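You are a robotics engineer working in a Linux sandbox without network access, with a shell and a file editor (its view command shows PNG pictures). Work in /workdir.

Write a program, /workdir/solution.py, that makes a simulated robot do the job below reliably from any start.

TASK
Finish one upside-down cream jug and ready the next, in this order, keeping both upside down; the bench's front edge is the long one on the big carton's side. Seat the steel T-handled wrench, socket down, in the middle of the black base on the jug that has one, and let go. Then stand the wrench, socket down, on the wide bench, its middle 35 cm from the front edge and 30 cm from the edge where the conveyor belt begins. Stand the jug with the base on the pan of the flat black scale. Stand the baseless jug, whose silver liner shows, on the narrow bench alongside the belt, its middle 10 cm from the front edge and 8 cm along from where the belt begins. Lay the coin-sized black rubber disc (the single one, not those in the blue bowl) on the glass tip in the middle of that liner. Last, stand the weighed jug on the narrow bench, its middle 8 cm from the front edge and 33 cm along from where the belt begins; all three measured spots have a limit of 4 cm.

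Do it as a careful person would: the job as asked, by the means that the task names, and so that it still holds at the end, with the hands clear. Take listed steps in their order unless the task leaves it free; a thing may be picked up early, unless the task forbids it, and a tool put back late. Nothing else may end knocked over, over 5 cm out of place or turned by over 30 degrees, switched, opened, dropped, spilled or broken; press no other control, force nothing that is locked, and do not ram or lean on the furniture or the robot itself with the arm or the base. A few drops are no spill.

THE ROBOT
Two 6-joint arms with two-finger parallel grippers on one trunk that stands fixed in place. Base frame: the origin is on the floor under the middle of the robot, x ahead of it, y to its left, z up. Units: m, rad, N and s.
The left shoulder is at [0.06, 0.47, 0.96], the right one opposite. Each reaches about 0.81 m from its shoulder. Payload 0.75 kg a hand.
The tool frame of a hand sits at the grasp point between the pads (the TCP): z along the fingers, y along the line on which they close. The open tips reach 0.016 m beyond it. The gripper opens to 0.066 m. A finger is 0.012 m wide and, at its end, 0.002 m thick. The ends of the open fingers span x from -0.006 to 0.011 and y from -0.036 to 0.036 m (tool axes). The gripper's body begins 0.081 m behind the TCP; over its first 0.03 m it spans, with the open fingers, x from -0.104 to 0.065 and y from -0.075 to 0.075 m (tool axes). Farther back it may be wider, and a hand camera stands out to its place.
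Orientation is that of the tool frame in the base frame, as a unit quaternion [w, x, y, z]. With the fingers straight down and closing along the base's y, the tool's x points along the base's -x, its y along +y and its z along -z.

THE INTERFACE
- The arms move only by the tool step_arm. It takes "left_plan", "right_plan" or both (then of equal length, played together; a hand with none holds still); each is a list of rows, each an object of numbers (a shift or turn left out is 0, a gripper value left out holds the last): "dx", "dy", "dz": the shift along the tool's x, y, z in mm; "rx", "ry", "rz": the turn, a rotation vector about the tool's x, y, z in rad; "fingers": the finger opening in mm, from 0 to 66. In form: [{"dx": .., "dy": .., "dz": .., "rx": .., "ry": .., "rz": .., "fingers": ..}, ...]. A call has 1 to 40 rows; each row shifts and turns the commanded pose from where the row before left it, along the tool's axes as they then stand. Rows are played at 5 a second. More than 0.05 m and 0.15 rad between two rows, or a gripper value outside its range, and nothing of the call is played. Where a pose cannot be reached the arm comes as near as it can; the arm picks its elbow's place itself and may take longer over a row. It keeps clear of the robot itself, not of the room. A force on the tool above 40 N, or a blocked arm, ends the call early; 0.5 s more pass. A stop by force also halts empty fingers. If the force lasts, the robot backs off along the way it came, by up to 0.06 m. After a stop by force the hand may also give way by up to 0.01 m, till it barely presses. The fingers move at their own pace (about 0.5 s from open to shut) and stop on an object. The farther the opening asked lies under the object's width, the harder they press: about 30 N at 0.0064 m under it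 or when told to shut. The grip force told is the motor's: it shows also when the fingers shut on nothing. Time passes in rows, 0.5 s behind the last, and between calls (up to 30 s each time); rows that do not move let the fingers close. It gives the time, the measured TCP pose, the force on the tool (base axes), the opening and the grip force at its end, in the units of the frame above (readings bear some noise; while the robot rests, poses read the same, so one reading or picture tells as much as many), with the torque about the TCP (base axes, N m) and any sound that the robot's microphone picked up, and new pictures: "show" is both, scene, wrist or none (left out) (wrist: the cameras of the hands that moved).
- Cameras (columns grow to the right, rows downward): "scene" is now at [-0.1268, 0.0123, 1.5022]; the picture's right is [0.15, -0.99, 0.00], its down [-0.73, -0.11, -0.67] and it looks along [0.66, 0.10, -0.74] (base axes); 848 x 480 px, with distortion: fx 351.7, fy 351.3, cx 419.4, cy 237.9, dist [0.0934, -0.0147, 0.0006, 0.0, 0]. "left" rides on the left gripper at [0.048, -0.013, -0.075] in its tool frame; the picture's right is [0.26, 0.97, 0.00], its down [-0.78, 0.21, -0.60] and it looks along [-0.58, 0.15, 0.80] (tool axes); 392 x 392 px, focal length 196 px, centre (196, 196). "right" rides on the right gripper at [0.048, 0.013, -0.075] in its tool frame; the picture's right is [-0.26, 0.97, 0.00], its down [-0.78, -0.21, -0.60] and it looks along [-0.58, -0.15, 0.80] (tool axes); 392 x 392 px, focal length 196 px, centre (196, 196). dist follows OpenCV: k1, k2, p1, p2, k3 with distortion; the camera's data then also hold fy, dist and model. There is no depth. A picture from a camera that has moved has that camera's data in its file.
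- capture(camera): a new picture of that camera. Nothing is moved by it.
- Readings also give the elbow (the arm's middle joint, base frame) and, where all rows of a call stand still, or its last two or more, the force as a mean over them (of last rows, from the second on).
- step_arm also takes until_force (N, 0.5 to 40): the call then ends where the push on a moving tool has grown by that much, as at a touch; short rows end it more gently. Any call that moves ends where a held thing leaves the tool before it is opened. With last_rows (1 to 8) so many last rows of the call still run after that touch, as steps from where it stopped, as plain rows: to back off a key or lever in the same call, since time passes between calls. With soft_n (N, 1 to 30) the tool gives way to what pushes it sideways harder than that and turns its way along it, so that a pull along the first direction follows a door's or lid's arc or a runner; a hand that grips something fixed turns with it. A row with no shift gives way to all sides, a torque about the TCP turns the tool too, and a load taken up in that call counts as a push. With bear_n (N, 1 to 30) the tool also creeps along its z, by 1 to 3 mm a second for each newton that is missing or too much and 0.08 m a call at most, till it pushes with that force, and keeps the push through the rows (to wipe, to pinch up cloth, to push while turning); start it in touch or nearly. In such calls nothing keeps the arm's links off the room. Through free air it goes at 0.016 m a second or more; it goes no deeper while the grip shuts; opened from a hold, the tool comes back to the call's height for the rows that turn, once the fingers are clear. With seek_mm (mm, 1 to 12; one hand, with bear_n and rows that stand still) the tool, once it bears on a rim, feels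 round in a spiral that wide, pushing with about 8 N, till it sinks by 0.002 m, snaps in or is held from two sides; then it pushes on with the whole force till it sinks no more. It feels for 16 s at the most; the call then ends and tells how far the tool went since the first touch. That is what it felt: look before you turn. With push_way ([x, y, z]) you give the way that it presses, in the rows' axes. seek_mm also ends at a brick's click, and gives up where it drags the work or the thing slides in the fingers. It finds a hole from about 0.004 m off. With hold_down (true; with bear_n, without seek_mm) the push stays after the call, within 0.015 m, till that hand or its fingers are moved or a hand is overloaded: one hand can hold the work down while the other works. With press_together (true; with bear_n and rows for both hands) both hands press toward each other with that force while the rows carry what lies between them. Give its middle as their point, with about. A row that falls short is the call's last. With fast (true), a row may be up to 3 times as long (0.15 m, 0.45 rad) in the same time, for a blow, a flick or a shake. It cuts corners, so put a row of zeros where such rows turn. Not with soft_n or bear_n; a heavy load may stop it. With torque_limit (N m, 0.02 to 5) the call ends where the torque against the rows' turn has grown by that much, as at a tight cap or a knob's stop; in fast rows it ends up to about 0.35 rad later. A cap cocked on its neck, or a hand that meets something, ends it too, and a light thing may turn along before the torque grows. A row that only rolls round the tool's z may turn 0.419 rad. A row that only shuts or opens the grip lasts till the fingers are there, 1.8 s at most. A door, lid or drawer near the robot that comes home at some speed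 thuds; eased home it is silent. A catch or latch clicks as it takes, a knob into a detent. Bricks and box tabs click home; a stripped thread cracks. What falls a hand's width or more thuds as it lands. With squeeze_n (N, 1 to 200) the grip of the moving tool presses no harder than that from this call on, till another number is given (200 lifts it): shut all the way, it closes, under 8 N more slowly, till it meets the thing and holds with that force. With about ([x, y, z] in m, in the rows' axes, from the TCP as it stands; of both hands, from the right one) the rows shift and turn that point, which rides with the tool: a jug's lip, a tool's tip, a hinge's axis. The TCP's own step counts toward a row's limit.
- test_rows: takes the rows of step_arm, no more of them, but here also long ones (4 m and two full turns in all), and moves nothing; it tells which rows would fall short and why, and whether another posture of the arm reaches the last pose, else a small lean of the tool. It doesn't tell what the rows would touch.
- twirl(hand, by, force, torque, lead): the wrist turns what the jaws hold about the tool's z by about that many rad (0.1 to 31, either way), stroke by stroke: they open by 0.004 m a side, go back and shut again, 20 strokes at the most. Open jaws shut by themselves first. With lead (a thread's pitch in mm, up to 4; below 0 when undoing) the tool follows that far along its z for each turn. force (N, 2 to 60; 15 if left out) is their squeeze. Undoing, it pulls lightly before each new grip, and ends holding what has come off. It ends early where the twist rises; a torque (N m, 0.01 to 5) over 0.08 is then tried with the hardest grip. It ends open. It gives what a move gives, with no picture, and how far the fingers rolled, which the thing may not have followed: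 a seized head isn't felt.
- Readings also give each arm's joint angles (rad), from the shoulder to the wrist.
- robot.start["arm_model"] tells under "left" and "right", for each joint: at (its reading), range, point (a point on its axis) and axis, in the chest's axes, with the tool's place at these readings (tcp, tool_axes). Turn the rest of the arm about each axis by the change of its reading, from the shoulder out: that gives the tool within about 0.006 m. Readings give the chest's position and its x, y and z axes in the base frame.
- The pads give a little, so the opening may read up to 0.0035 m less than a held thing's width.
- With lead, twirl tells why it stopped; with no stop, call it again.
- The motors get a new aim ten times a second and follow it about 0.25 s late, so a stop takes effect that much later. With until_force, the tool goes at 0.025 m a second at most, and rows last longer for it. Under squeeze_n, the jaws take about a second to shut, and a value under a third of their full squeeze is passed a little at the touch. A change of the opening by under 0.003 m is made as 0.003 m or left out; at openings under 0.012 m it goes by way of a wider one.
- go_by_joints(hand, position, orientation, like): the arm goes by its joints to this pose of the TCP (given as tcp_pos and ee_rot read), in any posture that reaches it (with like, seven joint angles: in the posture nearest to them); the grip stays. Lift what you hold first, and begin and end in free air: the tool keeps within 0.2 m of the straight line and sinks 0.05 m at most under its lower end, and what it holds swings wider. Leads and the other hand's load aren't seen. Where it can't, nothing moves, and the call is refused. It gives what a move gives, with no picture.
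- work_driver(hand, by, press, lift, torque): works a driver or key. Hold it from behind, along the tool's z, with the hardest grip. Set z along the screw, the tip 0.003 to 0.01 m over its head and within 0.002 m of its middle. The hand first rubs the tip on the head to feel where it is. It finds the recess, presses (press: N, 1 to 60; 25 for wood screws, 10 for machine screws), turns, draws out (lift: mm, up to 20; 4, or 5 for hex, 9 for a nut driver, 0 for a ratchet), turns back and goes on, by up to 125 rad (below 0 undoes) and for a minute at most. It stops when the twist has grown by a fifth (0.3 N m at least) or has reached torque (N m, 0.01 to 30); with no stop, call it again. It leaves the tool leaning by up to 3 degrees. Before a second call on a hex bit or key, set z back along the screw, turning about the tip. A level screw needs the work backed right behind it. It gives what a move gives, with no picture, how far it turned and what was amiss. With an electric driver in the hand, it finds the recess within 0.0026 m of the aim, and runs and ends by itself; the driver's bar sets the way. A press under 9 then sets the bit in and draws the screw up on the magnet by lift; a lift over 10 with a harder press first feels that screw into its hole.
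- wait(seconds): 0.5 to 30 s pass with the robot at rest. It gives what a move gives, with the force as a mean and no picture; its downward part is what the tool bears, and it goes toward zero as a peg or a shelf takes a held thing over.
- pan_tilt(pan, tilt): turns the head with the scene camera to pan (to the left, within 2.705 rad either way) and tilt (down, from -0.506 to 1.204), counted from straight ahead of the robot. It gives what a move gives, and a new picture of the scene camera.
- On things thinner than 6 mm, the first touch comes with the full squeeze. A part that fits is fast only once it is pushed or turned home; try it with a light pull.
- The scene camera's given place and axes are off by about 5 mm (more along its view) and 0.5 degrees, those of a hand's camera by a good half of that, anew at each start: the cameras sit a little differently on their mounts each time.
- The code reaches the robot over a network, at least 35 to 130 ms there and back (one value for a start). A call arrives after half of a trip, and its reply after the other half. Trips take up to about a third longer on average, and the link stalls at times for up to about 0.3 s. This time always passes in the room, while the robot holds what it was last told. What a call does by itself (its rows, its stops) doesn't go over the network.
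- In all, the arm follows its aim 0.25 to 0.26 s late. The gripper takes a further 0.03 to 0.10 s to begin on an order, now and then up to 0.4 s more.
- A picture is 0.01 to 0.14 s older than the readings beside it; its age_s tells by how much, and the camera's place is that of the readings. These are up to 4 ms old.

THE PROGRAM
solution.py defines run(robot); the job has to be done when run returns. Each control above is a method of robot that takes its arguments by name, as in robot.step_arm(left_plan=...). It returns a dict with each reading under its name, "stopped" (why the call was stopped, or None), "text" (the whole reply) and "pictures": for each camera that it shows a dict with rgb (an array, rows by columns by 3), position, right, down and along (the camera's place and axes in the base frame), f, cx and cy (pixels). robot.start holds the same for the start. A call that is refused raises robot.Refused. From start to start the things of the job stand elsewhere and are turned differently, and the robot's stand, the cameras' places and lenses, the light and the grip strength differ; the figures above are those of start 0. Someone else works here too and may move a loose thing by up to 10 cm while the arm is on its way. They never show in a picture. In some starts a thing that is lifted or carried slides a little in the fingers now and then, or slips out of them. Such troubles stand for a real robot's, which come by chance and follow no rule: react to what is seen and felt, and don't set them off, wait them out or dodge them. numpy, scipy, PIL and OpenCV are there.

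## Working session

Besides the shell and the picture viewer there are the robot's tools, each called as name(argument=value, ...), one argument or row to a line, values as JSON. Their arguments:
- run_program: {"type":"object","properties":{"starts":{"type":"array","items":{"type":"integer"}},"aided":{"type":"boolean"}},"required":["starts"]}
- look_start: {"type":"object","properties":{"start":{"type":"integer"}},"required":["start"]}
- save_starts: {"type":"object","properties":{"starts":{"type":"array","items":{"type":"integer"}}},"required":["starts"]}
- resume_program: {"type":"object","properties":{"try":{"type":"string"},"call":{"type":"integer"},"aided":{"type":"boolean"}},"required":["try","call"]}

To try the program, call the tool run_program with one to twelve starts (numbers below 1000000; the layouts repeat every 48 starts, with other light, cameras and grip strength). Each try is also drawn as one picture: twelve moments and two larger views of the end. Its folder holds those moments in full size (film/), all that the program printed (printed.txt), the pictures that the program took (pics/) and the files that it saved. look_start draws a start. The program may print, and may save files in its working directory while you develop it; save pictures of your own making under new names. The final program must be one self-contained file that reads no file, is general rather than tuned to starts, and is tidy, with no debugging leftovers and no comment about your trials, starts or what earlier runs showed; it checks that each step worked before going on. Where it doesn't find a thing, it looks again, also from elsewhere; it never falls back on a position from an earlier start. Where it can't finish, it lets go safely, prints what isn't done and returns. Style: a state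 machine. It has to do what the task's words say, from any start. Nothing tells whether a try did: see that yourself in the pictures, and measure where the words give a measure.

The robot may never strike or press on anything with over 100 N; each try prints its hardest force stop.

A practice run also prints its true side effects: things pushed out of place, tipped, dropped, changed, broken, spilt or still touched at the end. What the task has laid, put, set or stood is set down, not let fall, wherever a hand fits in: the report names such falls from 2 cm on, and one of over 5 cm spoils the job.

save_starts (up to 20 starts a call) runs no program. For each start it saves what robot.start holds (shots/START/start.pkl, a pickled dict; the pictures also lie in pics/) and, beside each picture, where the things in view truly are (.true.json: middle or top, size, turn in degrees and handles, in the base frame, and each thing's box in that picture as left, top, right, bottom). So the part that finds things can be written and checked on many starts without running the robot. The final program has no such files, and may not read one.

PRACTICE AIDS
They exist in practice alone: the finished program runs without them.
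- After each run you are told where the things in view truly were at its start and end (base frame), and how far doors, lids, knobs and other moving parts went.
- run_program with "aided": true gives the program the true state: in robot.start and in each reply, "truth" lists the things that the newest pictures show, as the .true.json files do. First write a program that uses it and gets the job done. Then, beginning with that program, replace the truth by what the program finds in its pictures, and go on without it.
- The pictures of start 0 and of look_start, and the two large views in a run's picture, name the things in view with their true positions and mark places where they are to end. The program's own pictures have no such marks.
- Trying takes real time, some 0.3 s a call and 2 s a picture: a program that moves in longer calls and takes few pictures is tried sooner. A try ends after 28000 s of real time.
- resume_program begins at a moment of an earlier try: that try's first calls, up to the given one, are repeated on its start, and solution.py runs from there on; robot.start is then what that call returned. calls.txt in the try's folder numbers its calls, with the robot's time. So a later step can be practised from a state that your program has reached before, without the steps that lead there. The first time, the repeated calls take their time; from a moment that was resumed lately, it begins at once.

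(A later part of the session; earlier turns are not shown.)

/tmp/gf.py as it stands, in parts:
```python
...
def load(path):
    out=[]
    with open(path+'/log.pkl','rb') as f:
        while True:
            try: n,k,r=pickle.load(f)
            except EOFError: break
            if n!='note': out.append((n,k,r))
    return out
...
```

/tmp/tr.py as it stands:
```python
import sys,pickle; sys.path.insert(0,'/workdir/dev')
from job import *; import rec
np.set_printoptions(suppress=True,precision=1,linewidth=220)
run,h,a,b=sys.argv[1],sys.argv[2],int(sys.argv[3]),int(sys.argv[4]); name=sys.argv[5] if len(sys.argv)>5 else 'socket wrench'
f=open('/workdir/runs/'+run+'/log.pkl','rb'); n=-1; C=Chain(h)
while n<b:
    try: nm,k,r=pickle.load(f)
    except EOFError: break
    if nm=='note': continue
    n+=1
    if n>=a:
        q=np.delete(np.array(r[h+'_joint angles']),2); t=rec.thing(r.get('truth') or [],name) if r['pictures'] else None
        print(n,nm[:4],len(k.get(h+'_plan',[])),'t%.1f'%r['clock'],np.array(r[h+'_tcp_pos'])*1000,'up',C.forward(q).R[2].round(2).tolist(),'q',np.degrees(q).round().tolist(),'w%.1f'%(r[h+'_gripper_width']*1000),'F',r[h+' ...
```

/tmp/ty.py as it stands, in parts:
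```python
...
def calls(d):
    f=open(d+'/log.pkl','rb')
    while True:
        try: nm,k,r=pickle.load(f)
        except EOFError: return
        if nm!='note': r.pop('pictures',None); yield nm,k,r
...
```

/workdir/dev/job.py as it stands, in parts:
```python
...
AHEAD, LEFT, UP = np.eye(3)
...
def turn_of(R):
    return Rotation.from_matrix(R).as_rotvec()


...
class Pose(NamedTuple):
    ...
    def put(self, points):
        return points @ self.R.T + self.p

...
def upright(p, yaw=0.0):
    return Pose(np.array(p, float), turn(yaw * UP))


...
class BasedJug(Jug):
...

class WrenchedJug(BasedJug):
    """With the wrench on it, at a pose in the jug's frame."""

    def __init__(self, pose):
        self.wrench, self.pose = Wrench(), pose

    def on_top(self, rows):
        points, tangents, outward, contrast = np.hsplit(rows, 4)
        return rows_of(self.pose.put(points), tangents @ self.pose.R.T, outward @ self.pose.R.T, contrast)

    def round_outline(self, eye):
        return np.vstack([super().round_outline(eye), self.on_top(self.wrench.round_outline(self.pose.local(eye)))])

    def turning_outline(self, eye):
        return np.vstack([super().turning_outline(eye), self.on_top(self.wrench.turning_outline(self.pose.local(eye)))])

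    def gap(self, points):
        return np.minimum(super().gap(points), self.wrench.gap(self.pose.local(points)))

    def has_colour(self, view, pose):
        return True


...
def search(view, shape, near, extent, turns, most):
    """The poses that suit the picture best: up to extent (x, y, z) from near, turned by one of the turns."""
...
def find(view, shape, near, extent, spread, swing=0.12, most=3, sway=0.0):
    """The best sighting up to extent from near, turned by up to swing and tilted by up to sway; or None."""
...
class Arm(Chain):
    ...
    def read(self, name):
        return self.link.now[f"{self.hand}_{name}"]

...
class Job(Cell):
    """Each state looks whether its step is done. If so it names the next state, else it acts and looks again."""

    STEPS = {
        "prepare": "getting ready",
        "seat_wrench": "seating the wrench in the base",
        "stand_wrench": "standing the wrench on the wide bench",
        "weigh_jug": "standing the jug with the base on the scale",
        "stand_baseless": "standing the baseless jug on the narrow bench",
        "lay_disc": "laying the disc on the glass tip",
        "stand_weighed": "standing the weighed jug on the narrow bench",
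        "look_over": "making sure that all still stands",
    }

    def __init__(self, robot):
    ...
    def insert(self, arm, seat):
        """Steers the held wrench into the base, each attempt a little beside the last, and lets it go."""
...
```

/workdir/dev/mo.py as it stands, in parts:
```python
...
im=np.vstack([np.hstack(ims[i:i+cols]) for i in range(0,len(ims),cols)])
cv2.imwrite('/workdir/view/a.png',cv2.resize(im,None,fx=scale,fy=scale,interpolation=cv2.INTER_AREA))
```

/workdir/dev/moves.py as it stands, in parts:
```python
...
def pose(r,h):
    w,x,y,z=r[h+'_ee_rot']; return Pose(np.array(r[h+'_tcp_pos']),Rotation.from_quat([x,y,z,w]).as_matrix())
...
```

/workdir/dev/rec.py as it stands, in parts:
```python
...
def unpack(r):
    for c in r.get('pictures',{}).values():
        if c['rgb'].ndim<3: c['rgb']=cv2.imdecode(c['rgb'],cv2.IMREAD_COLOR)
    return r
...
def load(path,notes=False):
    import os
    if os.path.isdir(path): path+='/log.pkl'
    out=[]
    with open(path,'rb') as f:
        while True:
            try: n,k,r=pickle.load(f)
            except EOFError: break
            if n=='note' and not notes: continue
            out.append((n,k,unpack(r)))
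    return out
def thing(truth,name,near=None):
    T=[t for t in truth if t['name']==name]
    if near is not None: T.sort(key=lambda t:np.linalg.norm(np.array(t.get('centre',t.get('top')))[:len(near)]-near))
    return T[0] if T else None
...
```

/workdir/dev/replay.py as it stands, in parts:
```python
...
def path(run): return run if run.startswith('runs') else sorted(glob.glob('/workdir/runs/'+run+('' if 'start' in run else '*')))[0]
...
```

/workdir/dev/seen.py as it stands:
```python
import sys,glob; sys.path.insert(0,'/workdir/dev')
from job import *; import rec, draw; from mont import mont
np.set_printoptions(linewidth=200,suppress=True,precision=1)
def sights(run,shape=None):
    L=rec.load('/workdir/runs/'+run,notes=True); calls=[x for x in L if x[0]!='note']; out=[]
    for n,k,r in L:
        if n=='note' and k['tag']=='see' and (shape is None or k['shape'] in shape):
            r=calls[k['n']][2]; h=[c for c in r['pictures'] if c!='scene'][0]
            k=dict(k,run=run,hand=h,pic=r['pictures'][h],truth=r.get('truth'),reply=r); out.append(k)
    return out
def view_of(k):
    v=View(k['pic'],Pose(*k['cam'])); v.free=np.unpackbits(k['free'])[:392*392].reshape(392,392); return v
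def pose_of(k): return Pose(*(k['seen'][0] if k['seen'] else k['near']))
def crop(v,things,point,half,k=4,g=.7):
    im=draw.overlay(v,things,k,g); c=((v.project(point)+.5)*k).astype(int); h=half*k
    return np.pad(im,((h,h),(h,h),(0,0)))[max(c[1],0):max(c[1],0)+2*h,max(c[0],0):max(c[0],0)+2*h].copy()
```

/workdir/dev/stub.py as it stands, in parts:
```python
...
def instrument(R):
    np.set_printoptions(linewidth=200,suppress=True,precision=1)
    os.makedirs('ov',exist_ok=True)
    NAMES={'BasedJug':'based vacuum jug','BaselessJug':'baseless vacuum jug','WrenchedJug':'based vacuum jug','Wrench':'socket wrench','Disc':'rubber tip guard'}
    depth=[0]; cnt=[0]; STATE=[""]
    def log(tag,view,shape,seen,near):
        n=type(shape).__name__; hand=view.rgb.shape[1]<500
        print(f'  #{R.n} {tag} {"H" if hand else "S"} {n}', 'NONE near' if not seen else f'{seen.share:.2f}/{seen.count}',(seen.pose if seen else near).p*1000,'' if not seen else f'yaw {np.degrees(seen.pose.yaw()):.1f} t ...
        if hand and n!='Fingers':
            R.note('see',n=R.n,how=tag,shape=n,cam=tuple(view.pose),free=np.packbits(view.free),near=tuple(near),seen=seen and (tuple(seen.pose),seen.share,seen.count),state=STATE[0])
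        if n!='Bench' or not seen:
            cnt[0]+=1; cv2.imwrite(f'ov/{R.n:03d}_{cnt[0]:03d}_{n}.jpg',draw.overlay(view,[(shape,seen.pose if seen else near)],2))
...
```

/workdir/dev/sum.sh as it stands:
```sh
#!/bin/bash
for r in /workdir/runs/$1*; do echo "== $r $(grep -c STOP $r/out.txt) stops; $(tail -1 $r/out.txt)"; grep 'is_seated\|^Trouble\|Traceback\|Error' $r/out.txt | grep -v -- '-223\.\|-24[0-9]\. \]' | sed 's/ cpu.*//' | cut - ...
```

```bash
cd /workdir; cat > /tmp/m2.py <<'EOF'
import sys,os,re,time,pickle; sys.path.insert(0,'/workdir/dev')
from seen import *
out=[]
for d in sorted(glob.glob('/workdir/runs/039_start*')+glob.glob('/workdir/runs/04*_start*')+glob.glob('/workdir/runs/038_start*')):
    run=os.path.basename(d); T=open(d+'/out.txt').read(); i=T.find('stand_wrench t=')
    if i<0: continue
    t=re.search(r'#\d+-(\d+) take w (\S+)',T[i:]); n1=int(t[1])
    f=open(d+'/log.pkl','rb'); n=-1; K=[]; calls={}
    while n<n1+5:
        nm,k,r=pickle.load(f)
        if nm=='note':
            if k['tag']=='see' and k['state']=='stand_wrench' and k['shape'] in('WrenchedJug','Wrench'):
                r=rec.unpack(calls[k['n']]); K.append(dict(k,run=run,pic=r['pictures'].get('left'),truth=r.get('truth'),reply={a:b for a,b in r.items() if a!='pictures'},w=float(t[2])))
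        else:
            n+=1
            if r['pictures']: calls[n]=r
    out.append(K)
pickle.dump(out,open('/tmp/side.pkl','wb')); print([len(K) for K in out])
EOF
./py /tmp/m2.py
cat > /tmp/m3.py <<'EOF'
import sys,os,re,time,pickle; sys.path.insert(0,'/workdir/dev')
from seen import *
def shape_of(k):
    a=rec.thing(k['truth'],'socket wrench'); b=rec.thing(k['truth'],'based vacuum jug')
    return WrenchedJug(upright(BasedJug.SEAT*UP,np.radians(a['yaw']-b['yaw'])))
for K in sorted(pickle.load(open('/tmp/side.pkl','rb')),key=lambda K:K[0]['w']):
    F=[k for k in K if k['shape']=='WrenchedJug']; k=F[-1]; v=view_of(k); S=shape_of(k); near=Pose(*k['near']); old=pose_of(k); G=np.array([0,0,BasedJug.SEAT+.066])
    t=time.process_time(); s=find(v,S,near,(.016,.016,.012),[.01,.01,.008,.05,.05,.05],0.0,2,0.06)
    q=np.degrees(np.delete(k['reply']['left_joint angles'],2)); q0=np.degrees(np.delete(F[0]['reply']['left_joint angles'],2))
    print(k['run'],k['w'],'%.2f/%d -> %.2f/%d'%(*k['seen'][1:],s.share,s.count),'turn',np.degrees(turn_of(s.pose.R@near.R.T)),'rod old',(old.put(G)-near.put(G))*1e3,'new',(s.pose.put(G)-near.put(G))*1e3,q0[3:].round(),q[3:].round(),'%.1f'%(time.process_time()-t))
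EOF
./py /tmp/m3.py
```

```text
[3, 3, 3, 3, 3, 3, 3, 3, 3, 3, 3, 3, 2, 3, 3, 3, 3, 3, 6, 3, 3, 3, 3, 3, 3, 3, 3, 3, 3, 3, 3, 3, 3]
039_start56 5.2 0.60/145 -> 0.63/148 turn [ 0.3  0.6 -2.8] rod old [  6.5 -11.7  -4.1] new [  6.8 -11.1  -4. ] [-60.  13. -27.] [-62.  26. -24.] 1.6
039_start74 5.2 0.55/130 -> 0.65/148 turn [-1.   0.  -7.7] rod old [ 4.8 -6.7 -3.6] new [ 1.   0.8 -1. ] [-83.  24.  -1.] [-83.  29.  -1.] 1.4
040_start55 5.2 0.47/109 -> 0.58/131 turn [ 0.4 -0.9 -4.8] rod old [ 7.1 -8.1 -4.8] new [-0.8 -0.2  0.6] [-56.  12. -31.] [-62.  32. -20.] 1.5
038_start25 5.3 0.54/132 -> 0.57/138 turn [-0.  -1.  -5.8] rod old [ 4.  -9.6 -3.7] new [ 1.8 -4.1 -0.9] [-68.  16. -17.] [-60.  24. -22.] 1.5
040_start70 5.5 0.54/122 -> 0.53/112 turn [1.2 2.  1.2] rod old [ 5.4 -5.2 -4.2] new [ 5.6 -8.5 -6.1] [-65.  13. -21.] [-61.  22. -21.] 1.5
040_start63 5.6 0.52/126 -> 0.65/158 turn [-0.4  0.7 -4. ] rod old [ 6.8 -7.3 -5.1] new [ 5.   0.8 -3.5] [-79.  23.  -5.] [-86.  28.  -0.] 1.3
039_start49 5.8 0.54/116 -> 0.65/138 turn [-0.4 -0.2 -5.2] rod old [ 1.1 -8.7 -3.8] new [-3.1  0.6  0.2] [-83.  25.  -0.] [-85.  24.   4.] 1.3
038_start22 5.9 0.63/146 -> 0.73/165 turn [ 0.3  1.8 -6.9] rod old [-7.6 -9.8 -7. ] new [ -5.1 -11.8  -8.4] [  27.  -14. -115.] [-63.  21. -21.] 1.5
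040_start56 6.1 0.63/151 -> 0.72/167 turn [ 0.6  1.1 -1.9] rod old [ 2.9 -6.9 -3.6] new [-0.4 -1.2 -1.8] [-58.  12. -29.] [-56.  19. -31.] 1.5
040_start106 6.6 0.52/133 -> 0.58/145 turn [ 0.5  0.8 -4.2] rod old [-1.5 -0.1 -0.6] new [-0.6  0.7 -0.8] [-72.  20. -11.] [-68.  28. -15.] 1.4
039_start58 6.8 0.55/136 -> 0.57/144 turn [ 1.6 -0.1  1.1] rod old [-1.3 -3.6 -0.2] new [-2.3 -1.9  0.1] [-73.  17. -12.] [-72.  23. -12.] 1.4
038_start24 7.0 0.57/122 -> 0.65/140 turn [-0.2  0.7 -3.1] rod old [ 2.  -1.1 -0.4] new [ 2.1 -1.4 -0.6] [-82.  20.  -0.] [-77.  22.  -2.] 1.5
038_start27 7.0 0.55/132 -> 0.58/137 turn [-0.3  0.6 -2.4] rod old [ 2.8  1.1 -1.6] new [ 2.9  1.1 -1.5] [-68.  16. -17.] [-62.  24. -26.] 1.5
039_start61 7.2 0.54/133 -> 0.60/145 turn [ 1.   1.9 -4.7] rod old [-1.3  0.6 -1.9] new [ 0.6 -2.1 -5. ] [-74.  21.  -8.] [-68.  34. -16.] 1.5
038_start29 7.3 0.57/139 -> 0.56/135 turn [ 0.6  0.1 -2.4] rod old [-2.3  0.7 -0.9] new [-2.   0.2 -1.4] [-78.  26.  -5.] [-73.  29. -10.] 1.3
039_start66 7.3 0.50/123 -> 0.52/124 turn [ 0.4  1.6 -3.7] rod old [-1.3  0.3 -0.4] new [ 4.  -7.2 -4.6] [-81.  22.  -1.] [-80.  23.   2.] 1.6
040_start51 7.3 0.58/131 -> 0.57/126 turn [-0.2  1.2  1.5] rod old [-3.1 -1.2 -1.5] new [-2.2 -0.3 -1.7] [-73.  19. -14.] [-69.  24. -17.] 1.3
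038_start20 7.4 0.49/147 -> 0.61/178 turn [0.1 0.5 0.7] rod old [-3.6 -7.4  0.6] new [-6.  -4.4  3.9] [-28. -20. 117.] [71. 17. 25.] 1.5
038_start23 7.4 0.56/135 -> 0.59/141 turn [ 0.3 -0.5 -4. ] rod old [ 0.7  0.9 -1.3] new [-0.3  1.3 -0.1] [-78.  27.  -5.] [-76.  29. -12.] 1.5
040_start108 7.4 0.63/181 -> 0.66/191 turn [ 0.1 -0.1  0.1] rod old [-3.4 -1.3  0.4] new [-3.3 -1.3  0.3] [  2. -15.  89.] [ 7. 13. 87.] 1.5
038_start28 7.5 0.59/137 -> 0.68/154 turn [ 0.2  0.6 -6.4] rod old [-0.1 -0.1 -3.4] new [ 0.1  0.4 -3.3] [-83.  22.  -2.] [-81.  26.   4.] 1.3
040_start61 7.6 0.57/139 -> 0.63/154 turn [ 0.2  0.8 -3.7] rod old [ 0.5  0.  -3.2] new [ 0.2 -0.6 -3.1] [-73.  22. -10.] [-67.  27. -18.] 1.6
039_start60 7.7 0.66/193 -> 0.70/204 turn [-0.7  0.3  1.7] rod old [-13.   -5.6   5.8] new [-12.5  -5.6   5.5] [-26. -17. 116.] [52. 19. 40.] 1.4
040_start57 7.7 0.55/128 -> 0.61/140 turn [ 0.1  0.1 -4.7] rod old [ 2.   0.7 -1.2] new [ 2.   1.2 -0.9] [-78.  26.  -5.] [-78.  27. -11.] 1.3
039_start67 7.8 0.62/225 -> 0.63/227 turn [ 2.5  0.5 -2.6] rod old [ -0.3   2.1 -11.6] new [  1.9   2.9 -10.9] [  24.  -16. -111.] [64.  3. 17.] 1.4
040_start48 7.9 0.59/159 -> 0.60/163 turn [-1.1  0.6 -2. ] rod old [-12.2  -4.5   6.1] new [-11.6  -4.1   5.5] [-34. -21. 122.] [72. 17. 16.] 1.5
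038_start21 8.2 0.50/114 -> 0.56/128 turn [-0.4 -1.1  1.6] rod old [-0.2 -7.  -5. ] new [-4.2  2.7  0.4] [-77.  24.  -8.] [-75.  13. -14.] 1.4
039_start68 8.2 0.65/193 -> 0.68/206 turn [-0.1 -0.3  0.2] rod old [-5.5 -4.1  2.9] new [-5.3 -4.5  1.7] [-30. -21. 118.] [75. 18. 21.] 1.5
039_start54 8.3 0.48/111 -> 0.53/114 turn [ 3.6  4.6 -5.1] rod old [-10.3  -2.3  -1.1] new [ -6.4 -10.   -7.9] [  32.  -15. -118.] [-71.  22. -14.] 1.7
039_start62 8.3 0.61/141 -> 0.68/158 turn [-0.2  0.2 -4.4] rod old [ 0.   0.3 -0.6] new [ 0.5  1.2 -0.4] [-78.  25.  -6.] [-75.  21.  -9.] 1.5
039_start50 10.2 0.58/162 -> 0.63/172 turn [ 0.1 -0.  -2.3] rod old [-11.7  -1.3   7.3] new [-11.2  -3.7   4.8] [-33. -20. 121.] [57. 18. 25.] 1.6
040_start50 10.5 0.60/167 -> 0.63/175 turn [-1.1 -0.2 -1.9] rod old [-11.8  -1.6   7.7] new [-14.4  -1.1   8. ] [-35. -20. 123.] [56. 17. 26.] 1.5
040_start53 10.6 0.67/160 -> 0.69/166 turn [-0.5  0.4  0.9] rod old [-1.  -4.7 -0.7] new [-1.2 -4.4 -0.6] [-80.  19.  -3.] [-68.   4. -16.] 1.4
```

```bash
cd /workdir; cat > /tmp/m4.py <<'EOF'
import sys,os,re,time,pickle; sys.path.insert(0,'/workdir/dev')
from seen import *
ims=[]
for K in sorted(pickle.load(open('/tmp/side.pkl','rb')),key=lambda K:K[0]['w']):
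    H=[k for k in K if k['shape']=='Wrench']
    if not H: continue
    k=H[0]; v=view_of(k); r=k['reply']
    if k['run'] in '039_start74 040_start63 040_start56 038_start24 040_start51 040_start108 039_start62 040_start53'.split():
        im=(255*(k['pic']['rgb'][...,::-1]/255.)**.6).astype(np.uint8)[20:300,80:320]; im=cv2.resize(im,None,fx=1.6,fy=1.6,interpolation=cv2.INTER_CUBIC)
        cv2.putText(im,f"{k['run']} {k['w']}",(5,20),0,.6,(0,0,255),2); ims.append(im)
cv2.imwrite('/workdir/view/a.png',np.vstack([np.hstack(ims[:4]),np.hstack(ims[4:8])]))
EOF
./py /tmp/m4.py
```

```text
Traceback (most recent call last):
  File "/tmp/m4.py", line 7, in <module>
    k=H[0]; v=view_of(k); r=k['reply']
              ~~~~~~~^^^
  File "/workdir/dev/seen.py", line 12, in view_of
    v=View(k['pic'],Pose(*k['cam'])); v.free=np.unpackbits(k['free'])[:392*392].reshape(392,392); return v
  File "/workdir/dev/job.py", line 558, in __init__
    self.focal = np.array([picture["f"], picture.get("fy", picture["f"])], float)
                           ~~~~~~~^^^^^
TypeError: 'NoneType' object is not subscriptable
```

View /workdir/view/a.png

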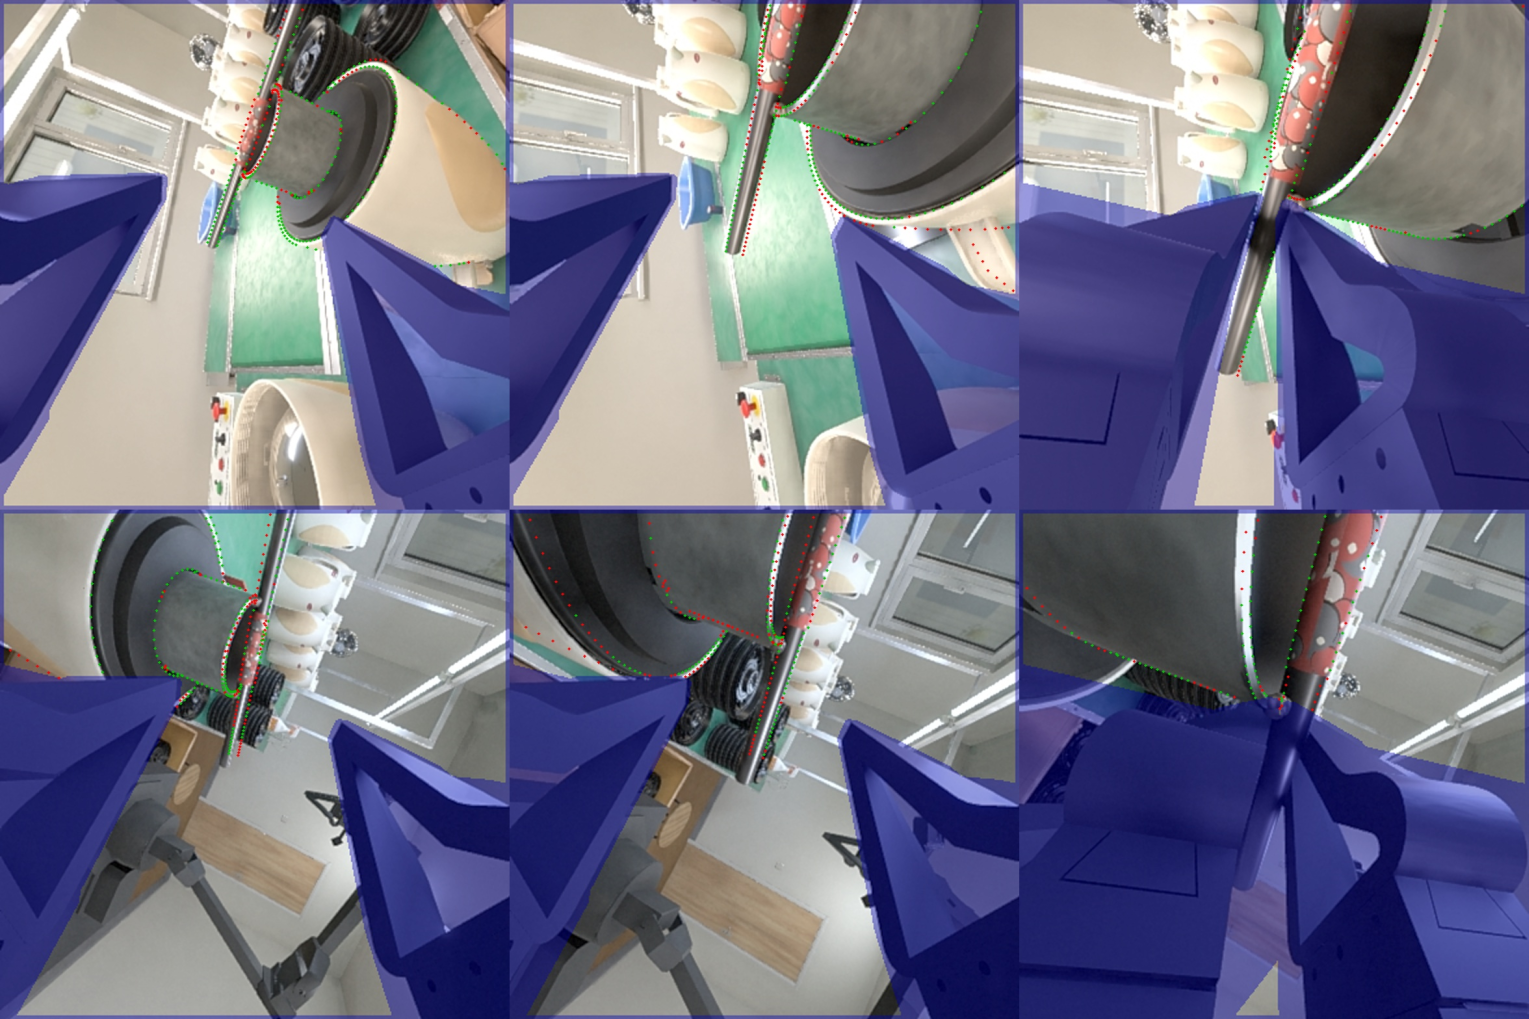

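```bash
cd /workdir; sed -i "s/H=\[k for k in K if k\['shape'\]=='Wrench'\]/H=[k for k in K if k['shape']=='Wrench' and k['how']=='held' and k['pic']]/" /tmp/m4.py; ./py /tmp/m4.py
```

```text
(no output)
```

View /workdir/view/a.png

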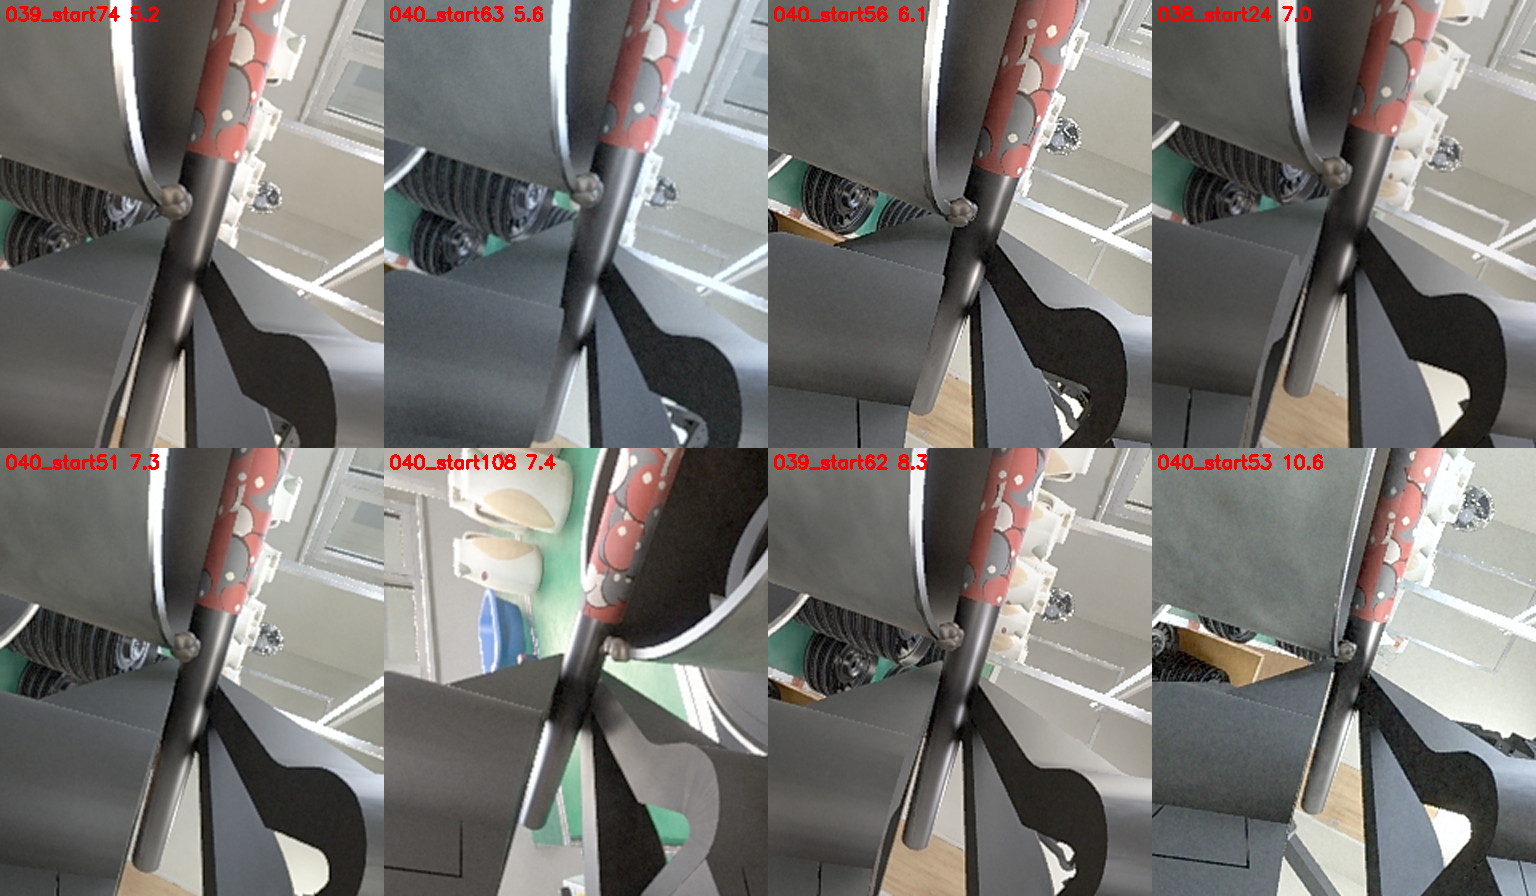

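```bash
cd /workdir; grep -v ' S \|by_joints' runs/040_start50/out.txt | awk '/#67 STOP/{f=1} f' | head -30 | cut -c1-190; ./py /tmp/tr.py 040_start50 left 84 102
```

```text
  #67 STOP stretch 0.537 the left arm was stopped: stopped in row 22 (left hand): the held thing left the tool; the commanded pose is now the measured one
Trouble while standing the wrench on the wide bench: the left arm was stopped: stopped in row 22 (left hand): the held thing left the tool; the commanded pose is now the measured one.
#67 let_go t=154.1 
#70 stand_wrench t=159.1 socket w [702. 289. 756.] y-36 t0 z0.72; based va [433. -98. 841.] y79 t0 z0.72; baseless [560. 133. 841.] y-1 t0 z0.72; rubber t [ 430. -210.  724.] y-90 t0 z0.72
  #73-73 choose left z [0.86, 0.43, -0.27] p [671.3 316.2 785.5] q [ 28.6  60.   73.8  80.8 -53.   42.2] dyaw -30 q [  9.4  52.6  91.9  11.8 -36.   83.8] cpu 0.0
  #77 find H Wrench 0.80/94 [719.3 254.1 727.2] yaw -38.7 tilt [-0.  -3.3] d [ 22.  -25.6   9.4]
  #79 find H Wrench 0.75/155 [715.6 257.7 719. ] yaw -38.5 tilt [-0.4  0.6] d [ 1.6  4.  -0.1]
  #73-84 take w 8.1 off [  4.  -23.1  -1. ] skew [ 0.5  0.9 -4.5] held-nominal [ 0.8 -1.8  0.7] cpu 3.3
  #87 held H Wrench 0.62/126 [726.4 253.7 738.1] yaw -36.1 tilt [1.2 2.2] d [-3.   3.5 -0.4]
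  #86-87 check_load w 8.1 socket w [716. 279. 773.] y-35 t2 z0.733 cpu 3.5
  #90 STOP stretch 0.548 the left arm was stopped: stopped in row 5 (left hand): the force on the tool passed its limit at 40 N (the readings are from after the stop); the com
  #91 STOP stretch 0.549 the left arm was stopped: stopped in row 7 (left hand): the force on the tool passed its limit at 40 N (the readings are from after the stop); the com
  #92 STOP stretch 0.549 the left arm was stopped: stopped in row 6 (left hand): the force on the tool passed its limit at 40 N (the readings are from after the stop); the com
  #93 STOP stretch 0.550 the left arm was stopped: stopped in row 7 (left hand): the force on the tool passed its limit at 40 N (the readings are from after the stop); the com
Trouble with the wrench: the left arm was stopped: stopped in row 7 (left hand): the force on the tool passed its limit at 40 N (the readings are from after the stop); the commanded pose is 
  #94 STOP stretch 0.550 the left arm was stopped: stopped in row 4 (left hand): the force on the tool passed its limit at 40 N (the readings are from after the stop); the com
  #95 STOP stretch 0.549 the left arm was stopped: stopped in row 6 (left hand): the force on the tool passed its limit at 40 N (the readings are from after the stop); the com
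  #96 STOP stretch 0.549 the left arm was stopped: stopped in row 5 (left hand): the force on the tool passed its limit at 40 N (the readings are from after the stop); the com
  #97 STOP stretch 0.549 the left arm was stopped: stopped in row 6 (left hand): the force on the tool passed its limit at 40 N (the readings are from after the stop); the com
Trouble with the wrench: the left arm was stopped: stopped in row 6 (left hand): the force on the tool passed its limit at 40 N (the readings are from after the stop); the commanded pose is 
  #98 STOP stretch 0.549 the left arm was stopped: stopped in row 4 (left hand): the force on the tool passed its limit at 40 N (the readings are from after the stop); the com
  #99 STOP stretch 0.549 the left arm was stopped: stopped in row 6 (left hand): the force on the tool passed its limit at 40 N (the readings are from after the stop); the com
  #100 STOP stretch 0.549 the left arm was stopped: stopped in row 7 (left hand): the force on the tool passed its limit at 40 N (the readings are from after the stop); the com
  #101 STOP stretch 0.549 the left arm was stopped: stopped in row 5 (left hand): the force on the tool passed its limit at 40 N (the readings are from after the stop); the com
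Trouble while standing the wrench on the wide bench: the left arm was stopped: stopped in row 5 (left hand): the force on the tool passed its limit at 40 N (the readings are from after the s
#101 let_go t=217.3 
  #102 STOP stretch 0.549 the left arm was stopped: stopped in row 5 (left hand): the force on the tool passed its limit at 40 N (the readings are from after the stop); the com
  #103 STOP stretch 0.549 the left arm was stopped: stopped in row 5 (left hand): the force on the tool passed its limit at 40 N (the readings are from after the stop); the com
  #104 STOP stretch 0.549 the left arm was stopped: stopped in row 6 (left hand): the force on the tool passed its limit at 40 N (the readings are from after the stop); the com
  #105 STOP stretch 0.549 the left arm was stopped: stopped in row 6 (left hand): the force on the tool passed its limit at 40 N (the readings are from after the stop); the com
84 step 6 t188.9 [676.6 296.1 784.9] up [0.05, -0.96, -0.27] q [30.0, 63.0, 69.0, 80.0, -56.0, 44.0] w8.1 F [-7.8, 5.9, 2.2]  
85 step 7 t190.8 [691.7 286.1 802.7] up [0.04, -0.96, -0.28] q [30.0, 64.0, 63.0, 83.0, -54.0, 37.0] w8.1 F [-3.3, 2.0, -14.5]  
86 step 1 t191.6 [691.7 286.1 803.6] up [0.04, -0.96, -0.28] q [30.0, 64.0, 63.0, 84.0, -54.0, 37.0] w8.1 F [-6.0, 3.6, -4.8]  
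87 step 1 t192.4 [691.8 286.1 803.8] up [0.04, -0.96, -0.28] q [30.0, 64.0, 63.0, 84.0, -54.0, 37.0] w8.1 F [-4.4, 3.2, -5.7]  (array([716., 279., 773.]), -35.0, 2, [0.733, 0.813])
88 step 3 t197.1 [695.4 284.5 809.1] up [0.03, -0.96, -0.29] q [30.0, 64.0, 62.0, 86.0, -54.0, 34.0] w8.1 F [-1.6, 1.0, -14.7]  
89 step 1 t197.8 [695.3 284.5 809.4] up [0.03, -0.96, -0.29] q [30.0, 64.0, 62.0, 86.0, -54.0, 34.0] w8.1 F [2.6, -1.7, -8.9]  
90 step 29 t199.4 [712.6 292.2 819.3] up [0.06, -0.97, -0.24] q [28.0, 63.0, 62.0, 79.0, -51.0, 38.0] w8.1 F [-3.0, 3.7, 1.1] STOP 
91 step 30 t201.2 [725.  291.4 830.1] up [0.09, -0.98, -0.2] q [27.0, 63.0, 61.0, 74.0, -49.0, 42.0] w8.1 F [3.0, 0.5, -0.8] STOP 
92 step 31 t202.9 [730.4 290.2 834.9] up [0.1, -0.98, -0.17] q [27.0, 63.0, 61.0, 70.0, -48.0, 44.0] w8.1 F [-4.3, 2.9, 2.0] STOP 
93 step 31 t204.7 [740.2 288.9 841.2] up [0.12, -0.98, -0.15] q [25.0, 63.0, 61.0, 65.0, -46.0, 48.0] w8.1 F [4.0, -0.9, -1.4] STOP 
94 step 29 t206.1 [742.3 286.6 843.6] up [0.12, -0.98, -0.14] q [25.0, 63.0, 61.0, 63.0, -45.0, 49.0] w8.1 F [-0.2, 0.9, 0.1] STOP 
95 step 30 t207.8 [745.1 285.6 843.4] up [0.11, -0.98, -0.13] q [25.0, 63.0, 61.0, 61.0, -44.0, 50.0] w8.1 F [-3.5, 3.6, 2.1] STOP 
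96 step 29 t209.2 [745.9 285.4 845. ] up [0.11, -0.99, -0.12] q [25.0, 63.0, 61.0, 59.0, -43.0, 51.0] w8.1 F [5.1, -2.1, -2.5] STOP 
97 step 29 t210.9 [749.4 282.4 844.9] up [0.11, -0.99, -0.13] q [24.0, 63.0, 61.0, 57.0, -42.0, 52.0] w8.1 F [-1.0, 1.7, 0.8] STOP 
98 step 30 t212.3 [752.  282.6 845.4] up [0.11, -0.99, -0.12] q [24.0, 63.0, 61.0, 55.0, -41.0, 54.0] w8.1 F [-1.1, 0.6, -0.2] STOP 
99 step 31 t213.9 [755.3 281.8 846.1] up [0.1, -0.99, -0.12] q [23.0, 63.0, 61.0, 52.0, -39.0, 56.0] w8.1 F [6.7, -0.4, -2.6] STOP 
100 step 29 t215.8 [758.9 281.3 846.8] up [0.1, -0.99, -0.12] q [22.0, 63.0, 61.0, 49.0, -37.0, 57.0] w8.1 F [4.2, -0.5, -1.6] STOP 
101 step 29 t217.3 [759.8 278.8 847.7] up [0.1, -0.99, -0.12] q [22.0, 63.0, 61.0, 47.0, -37.0, 58.0] w8.1 F [4.2, -1.2, -1.2] STOP 
102 step 22 t218.8 [756.1 273.3 847.2] up [0.1, -0.99, -0.12] q [23.0, 63.0, 61.0, 49.0, -38.0, 57.0] w8.1 F [-3.2, -0.2, 0.0] STOP 
```

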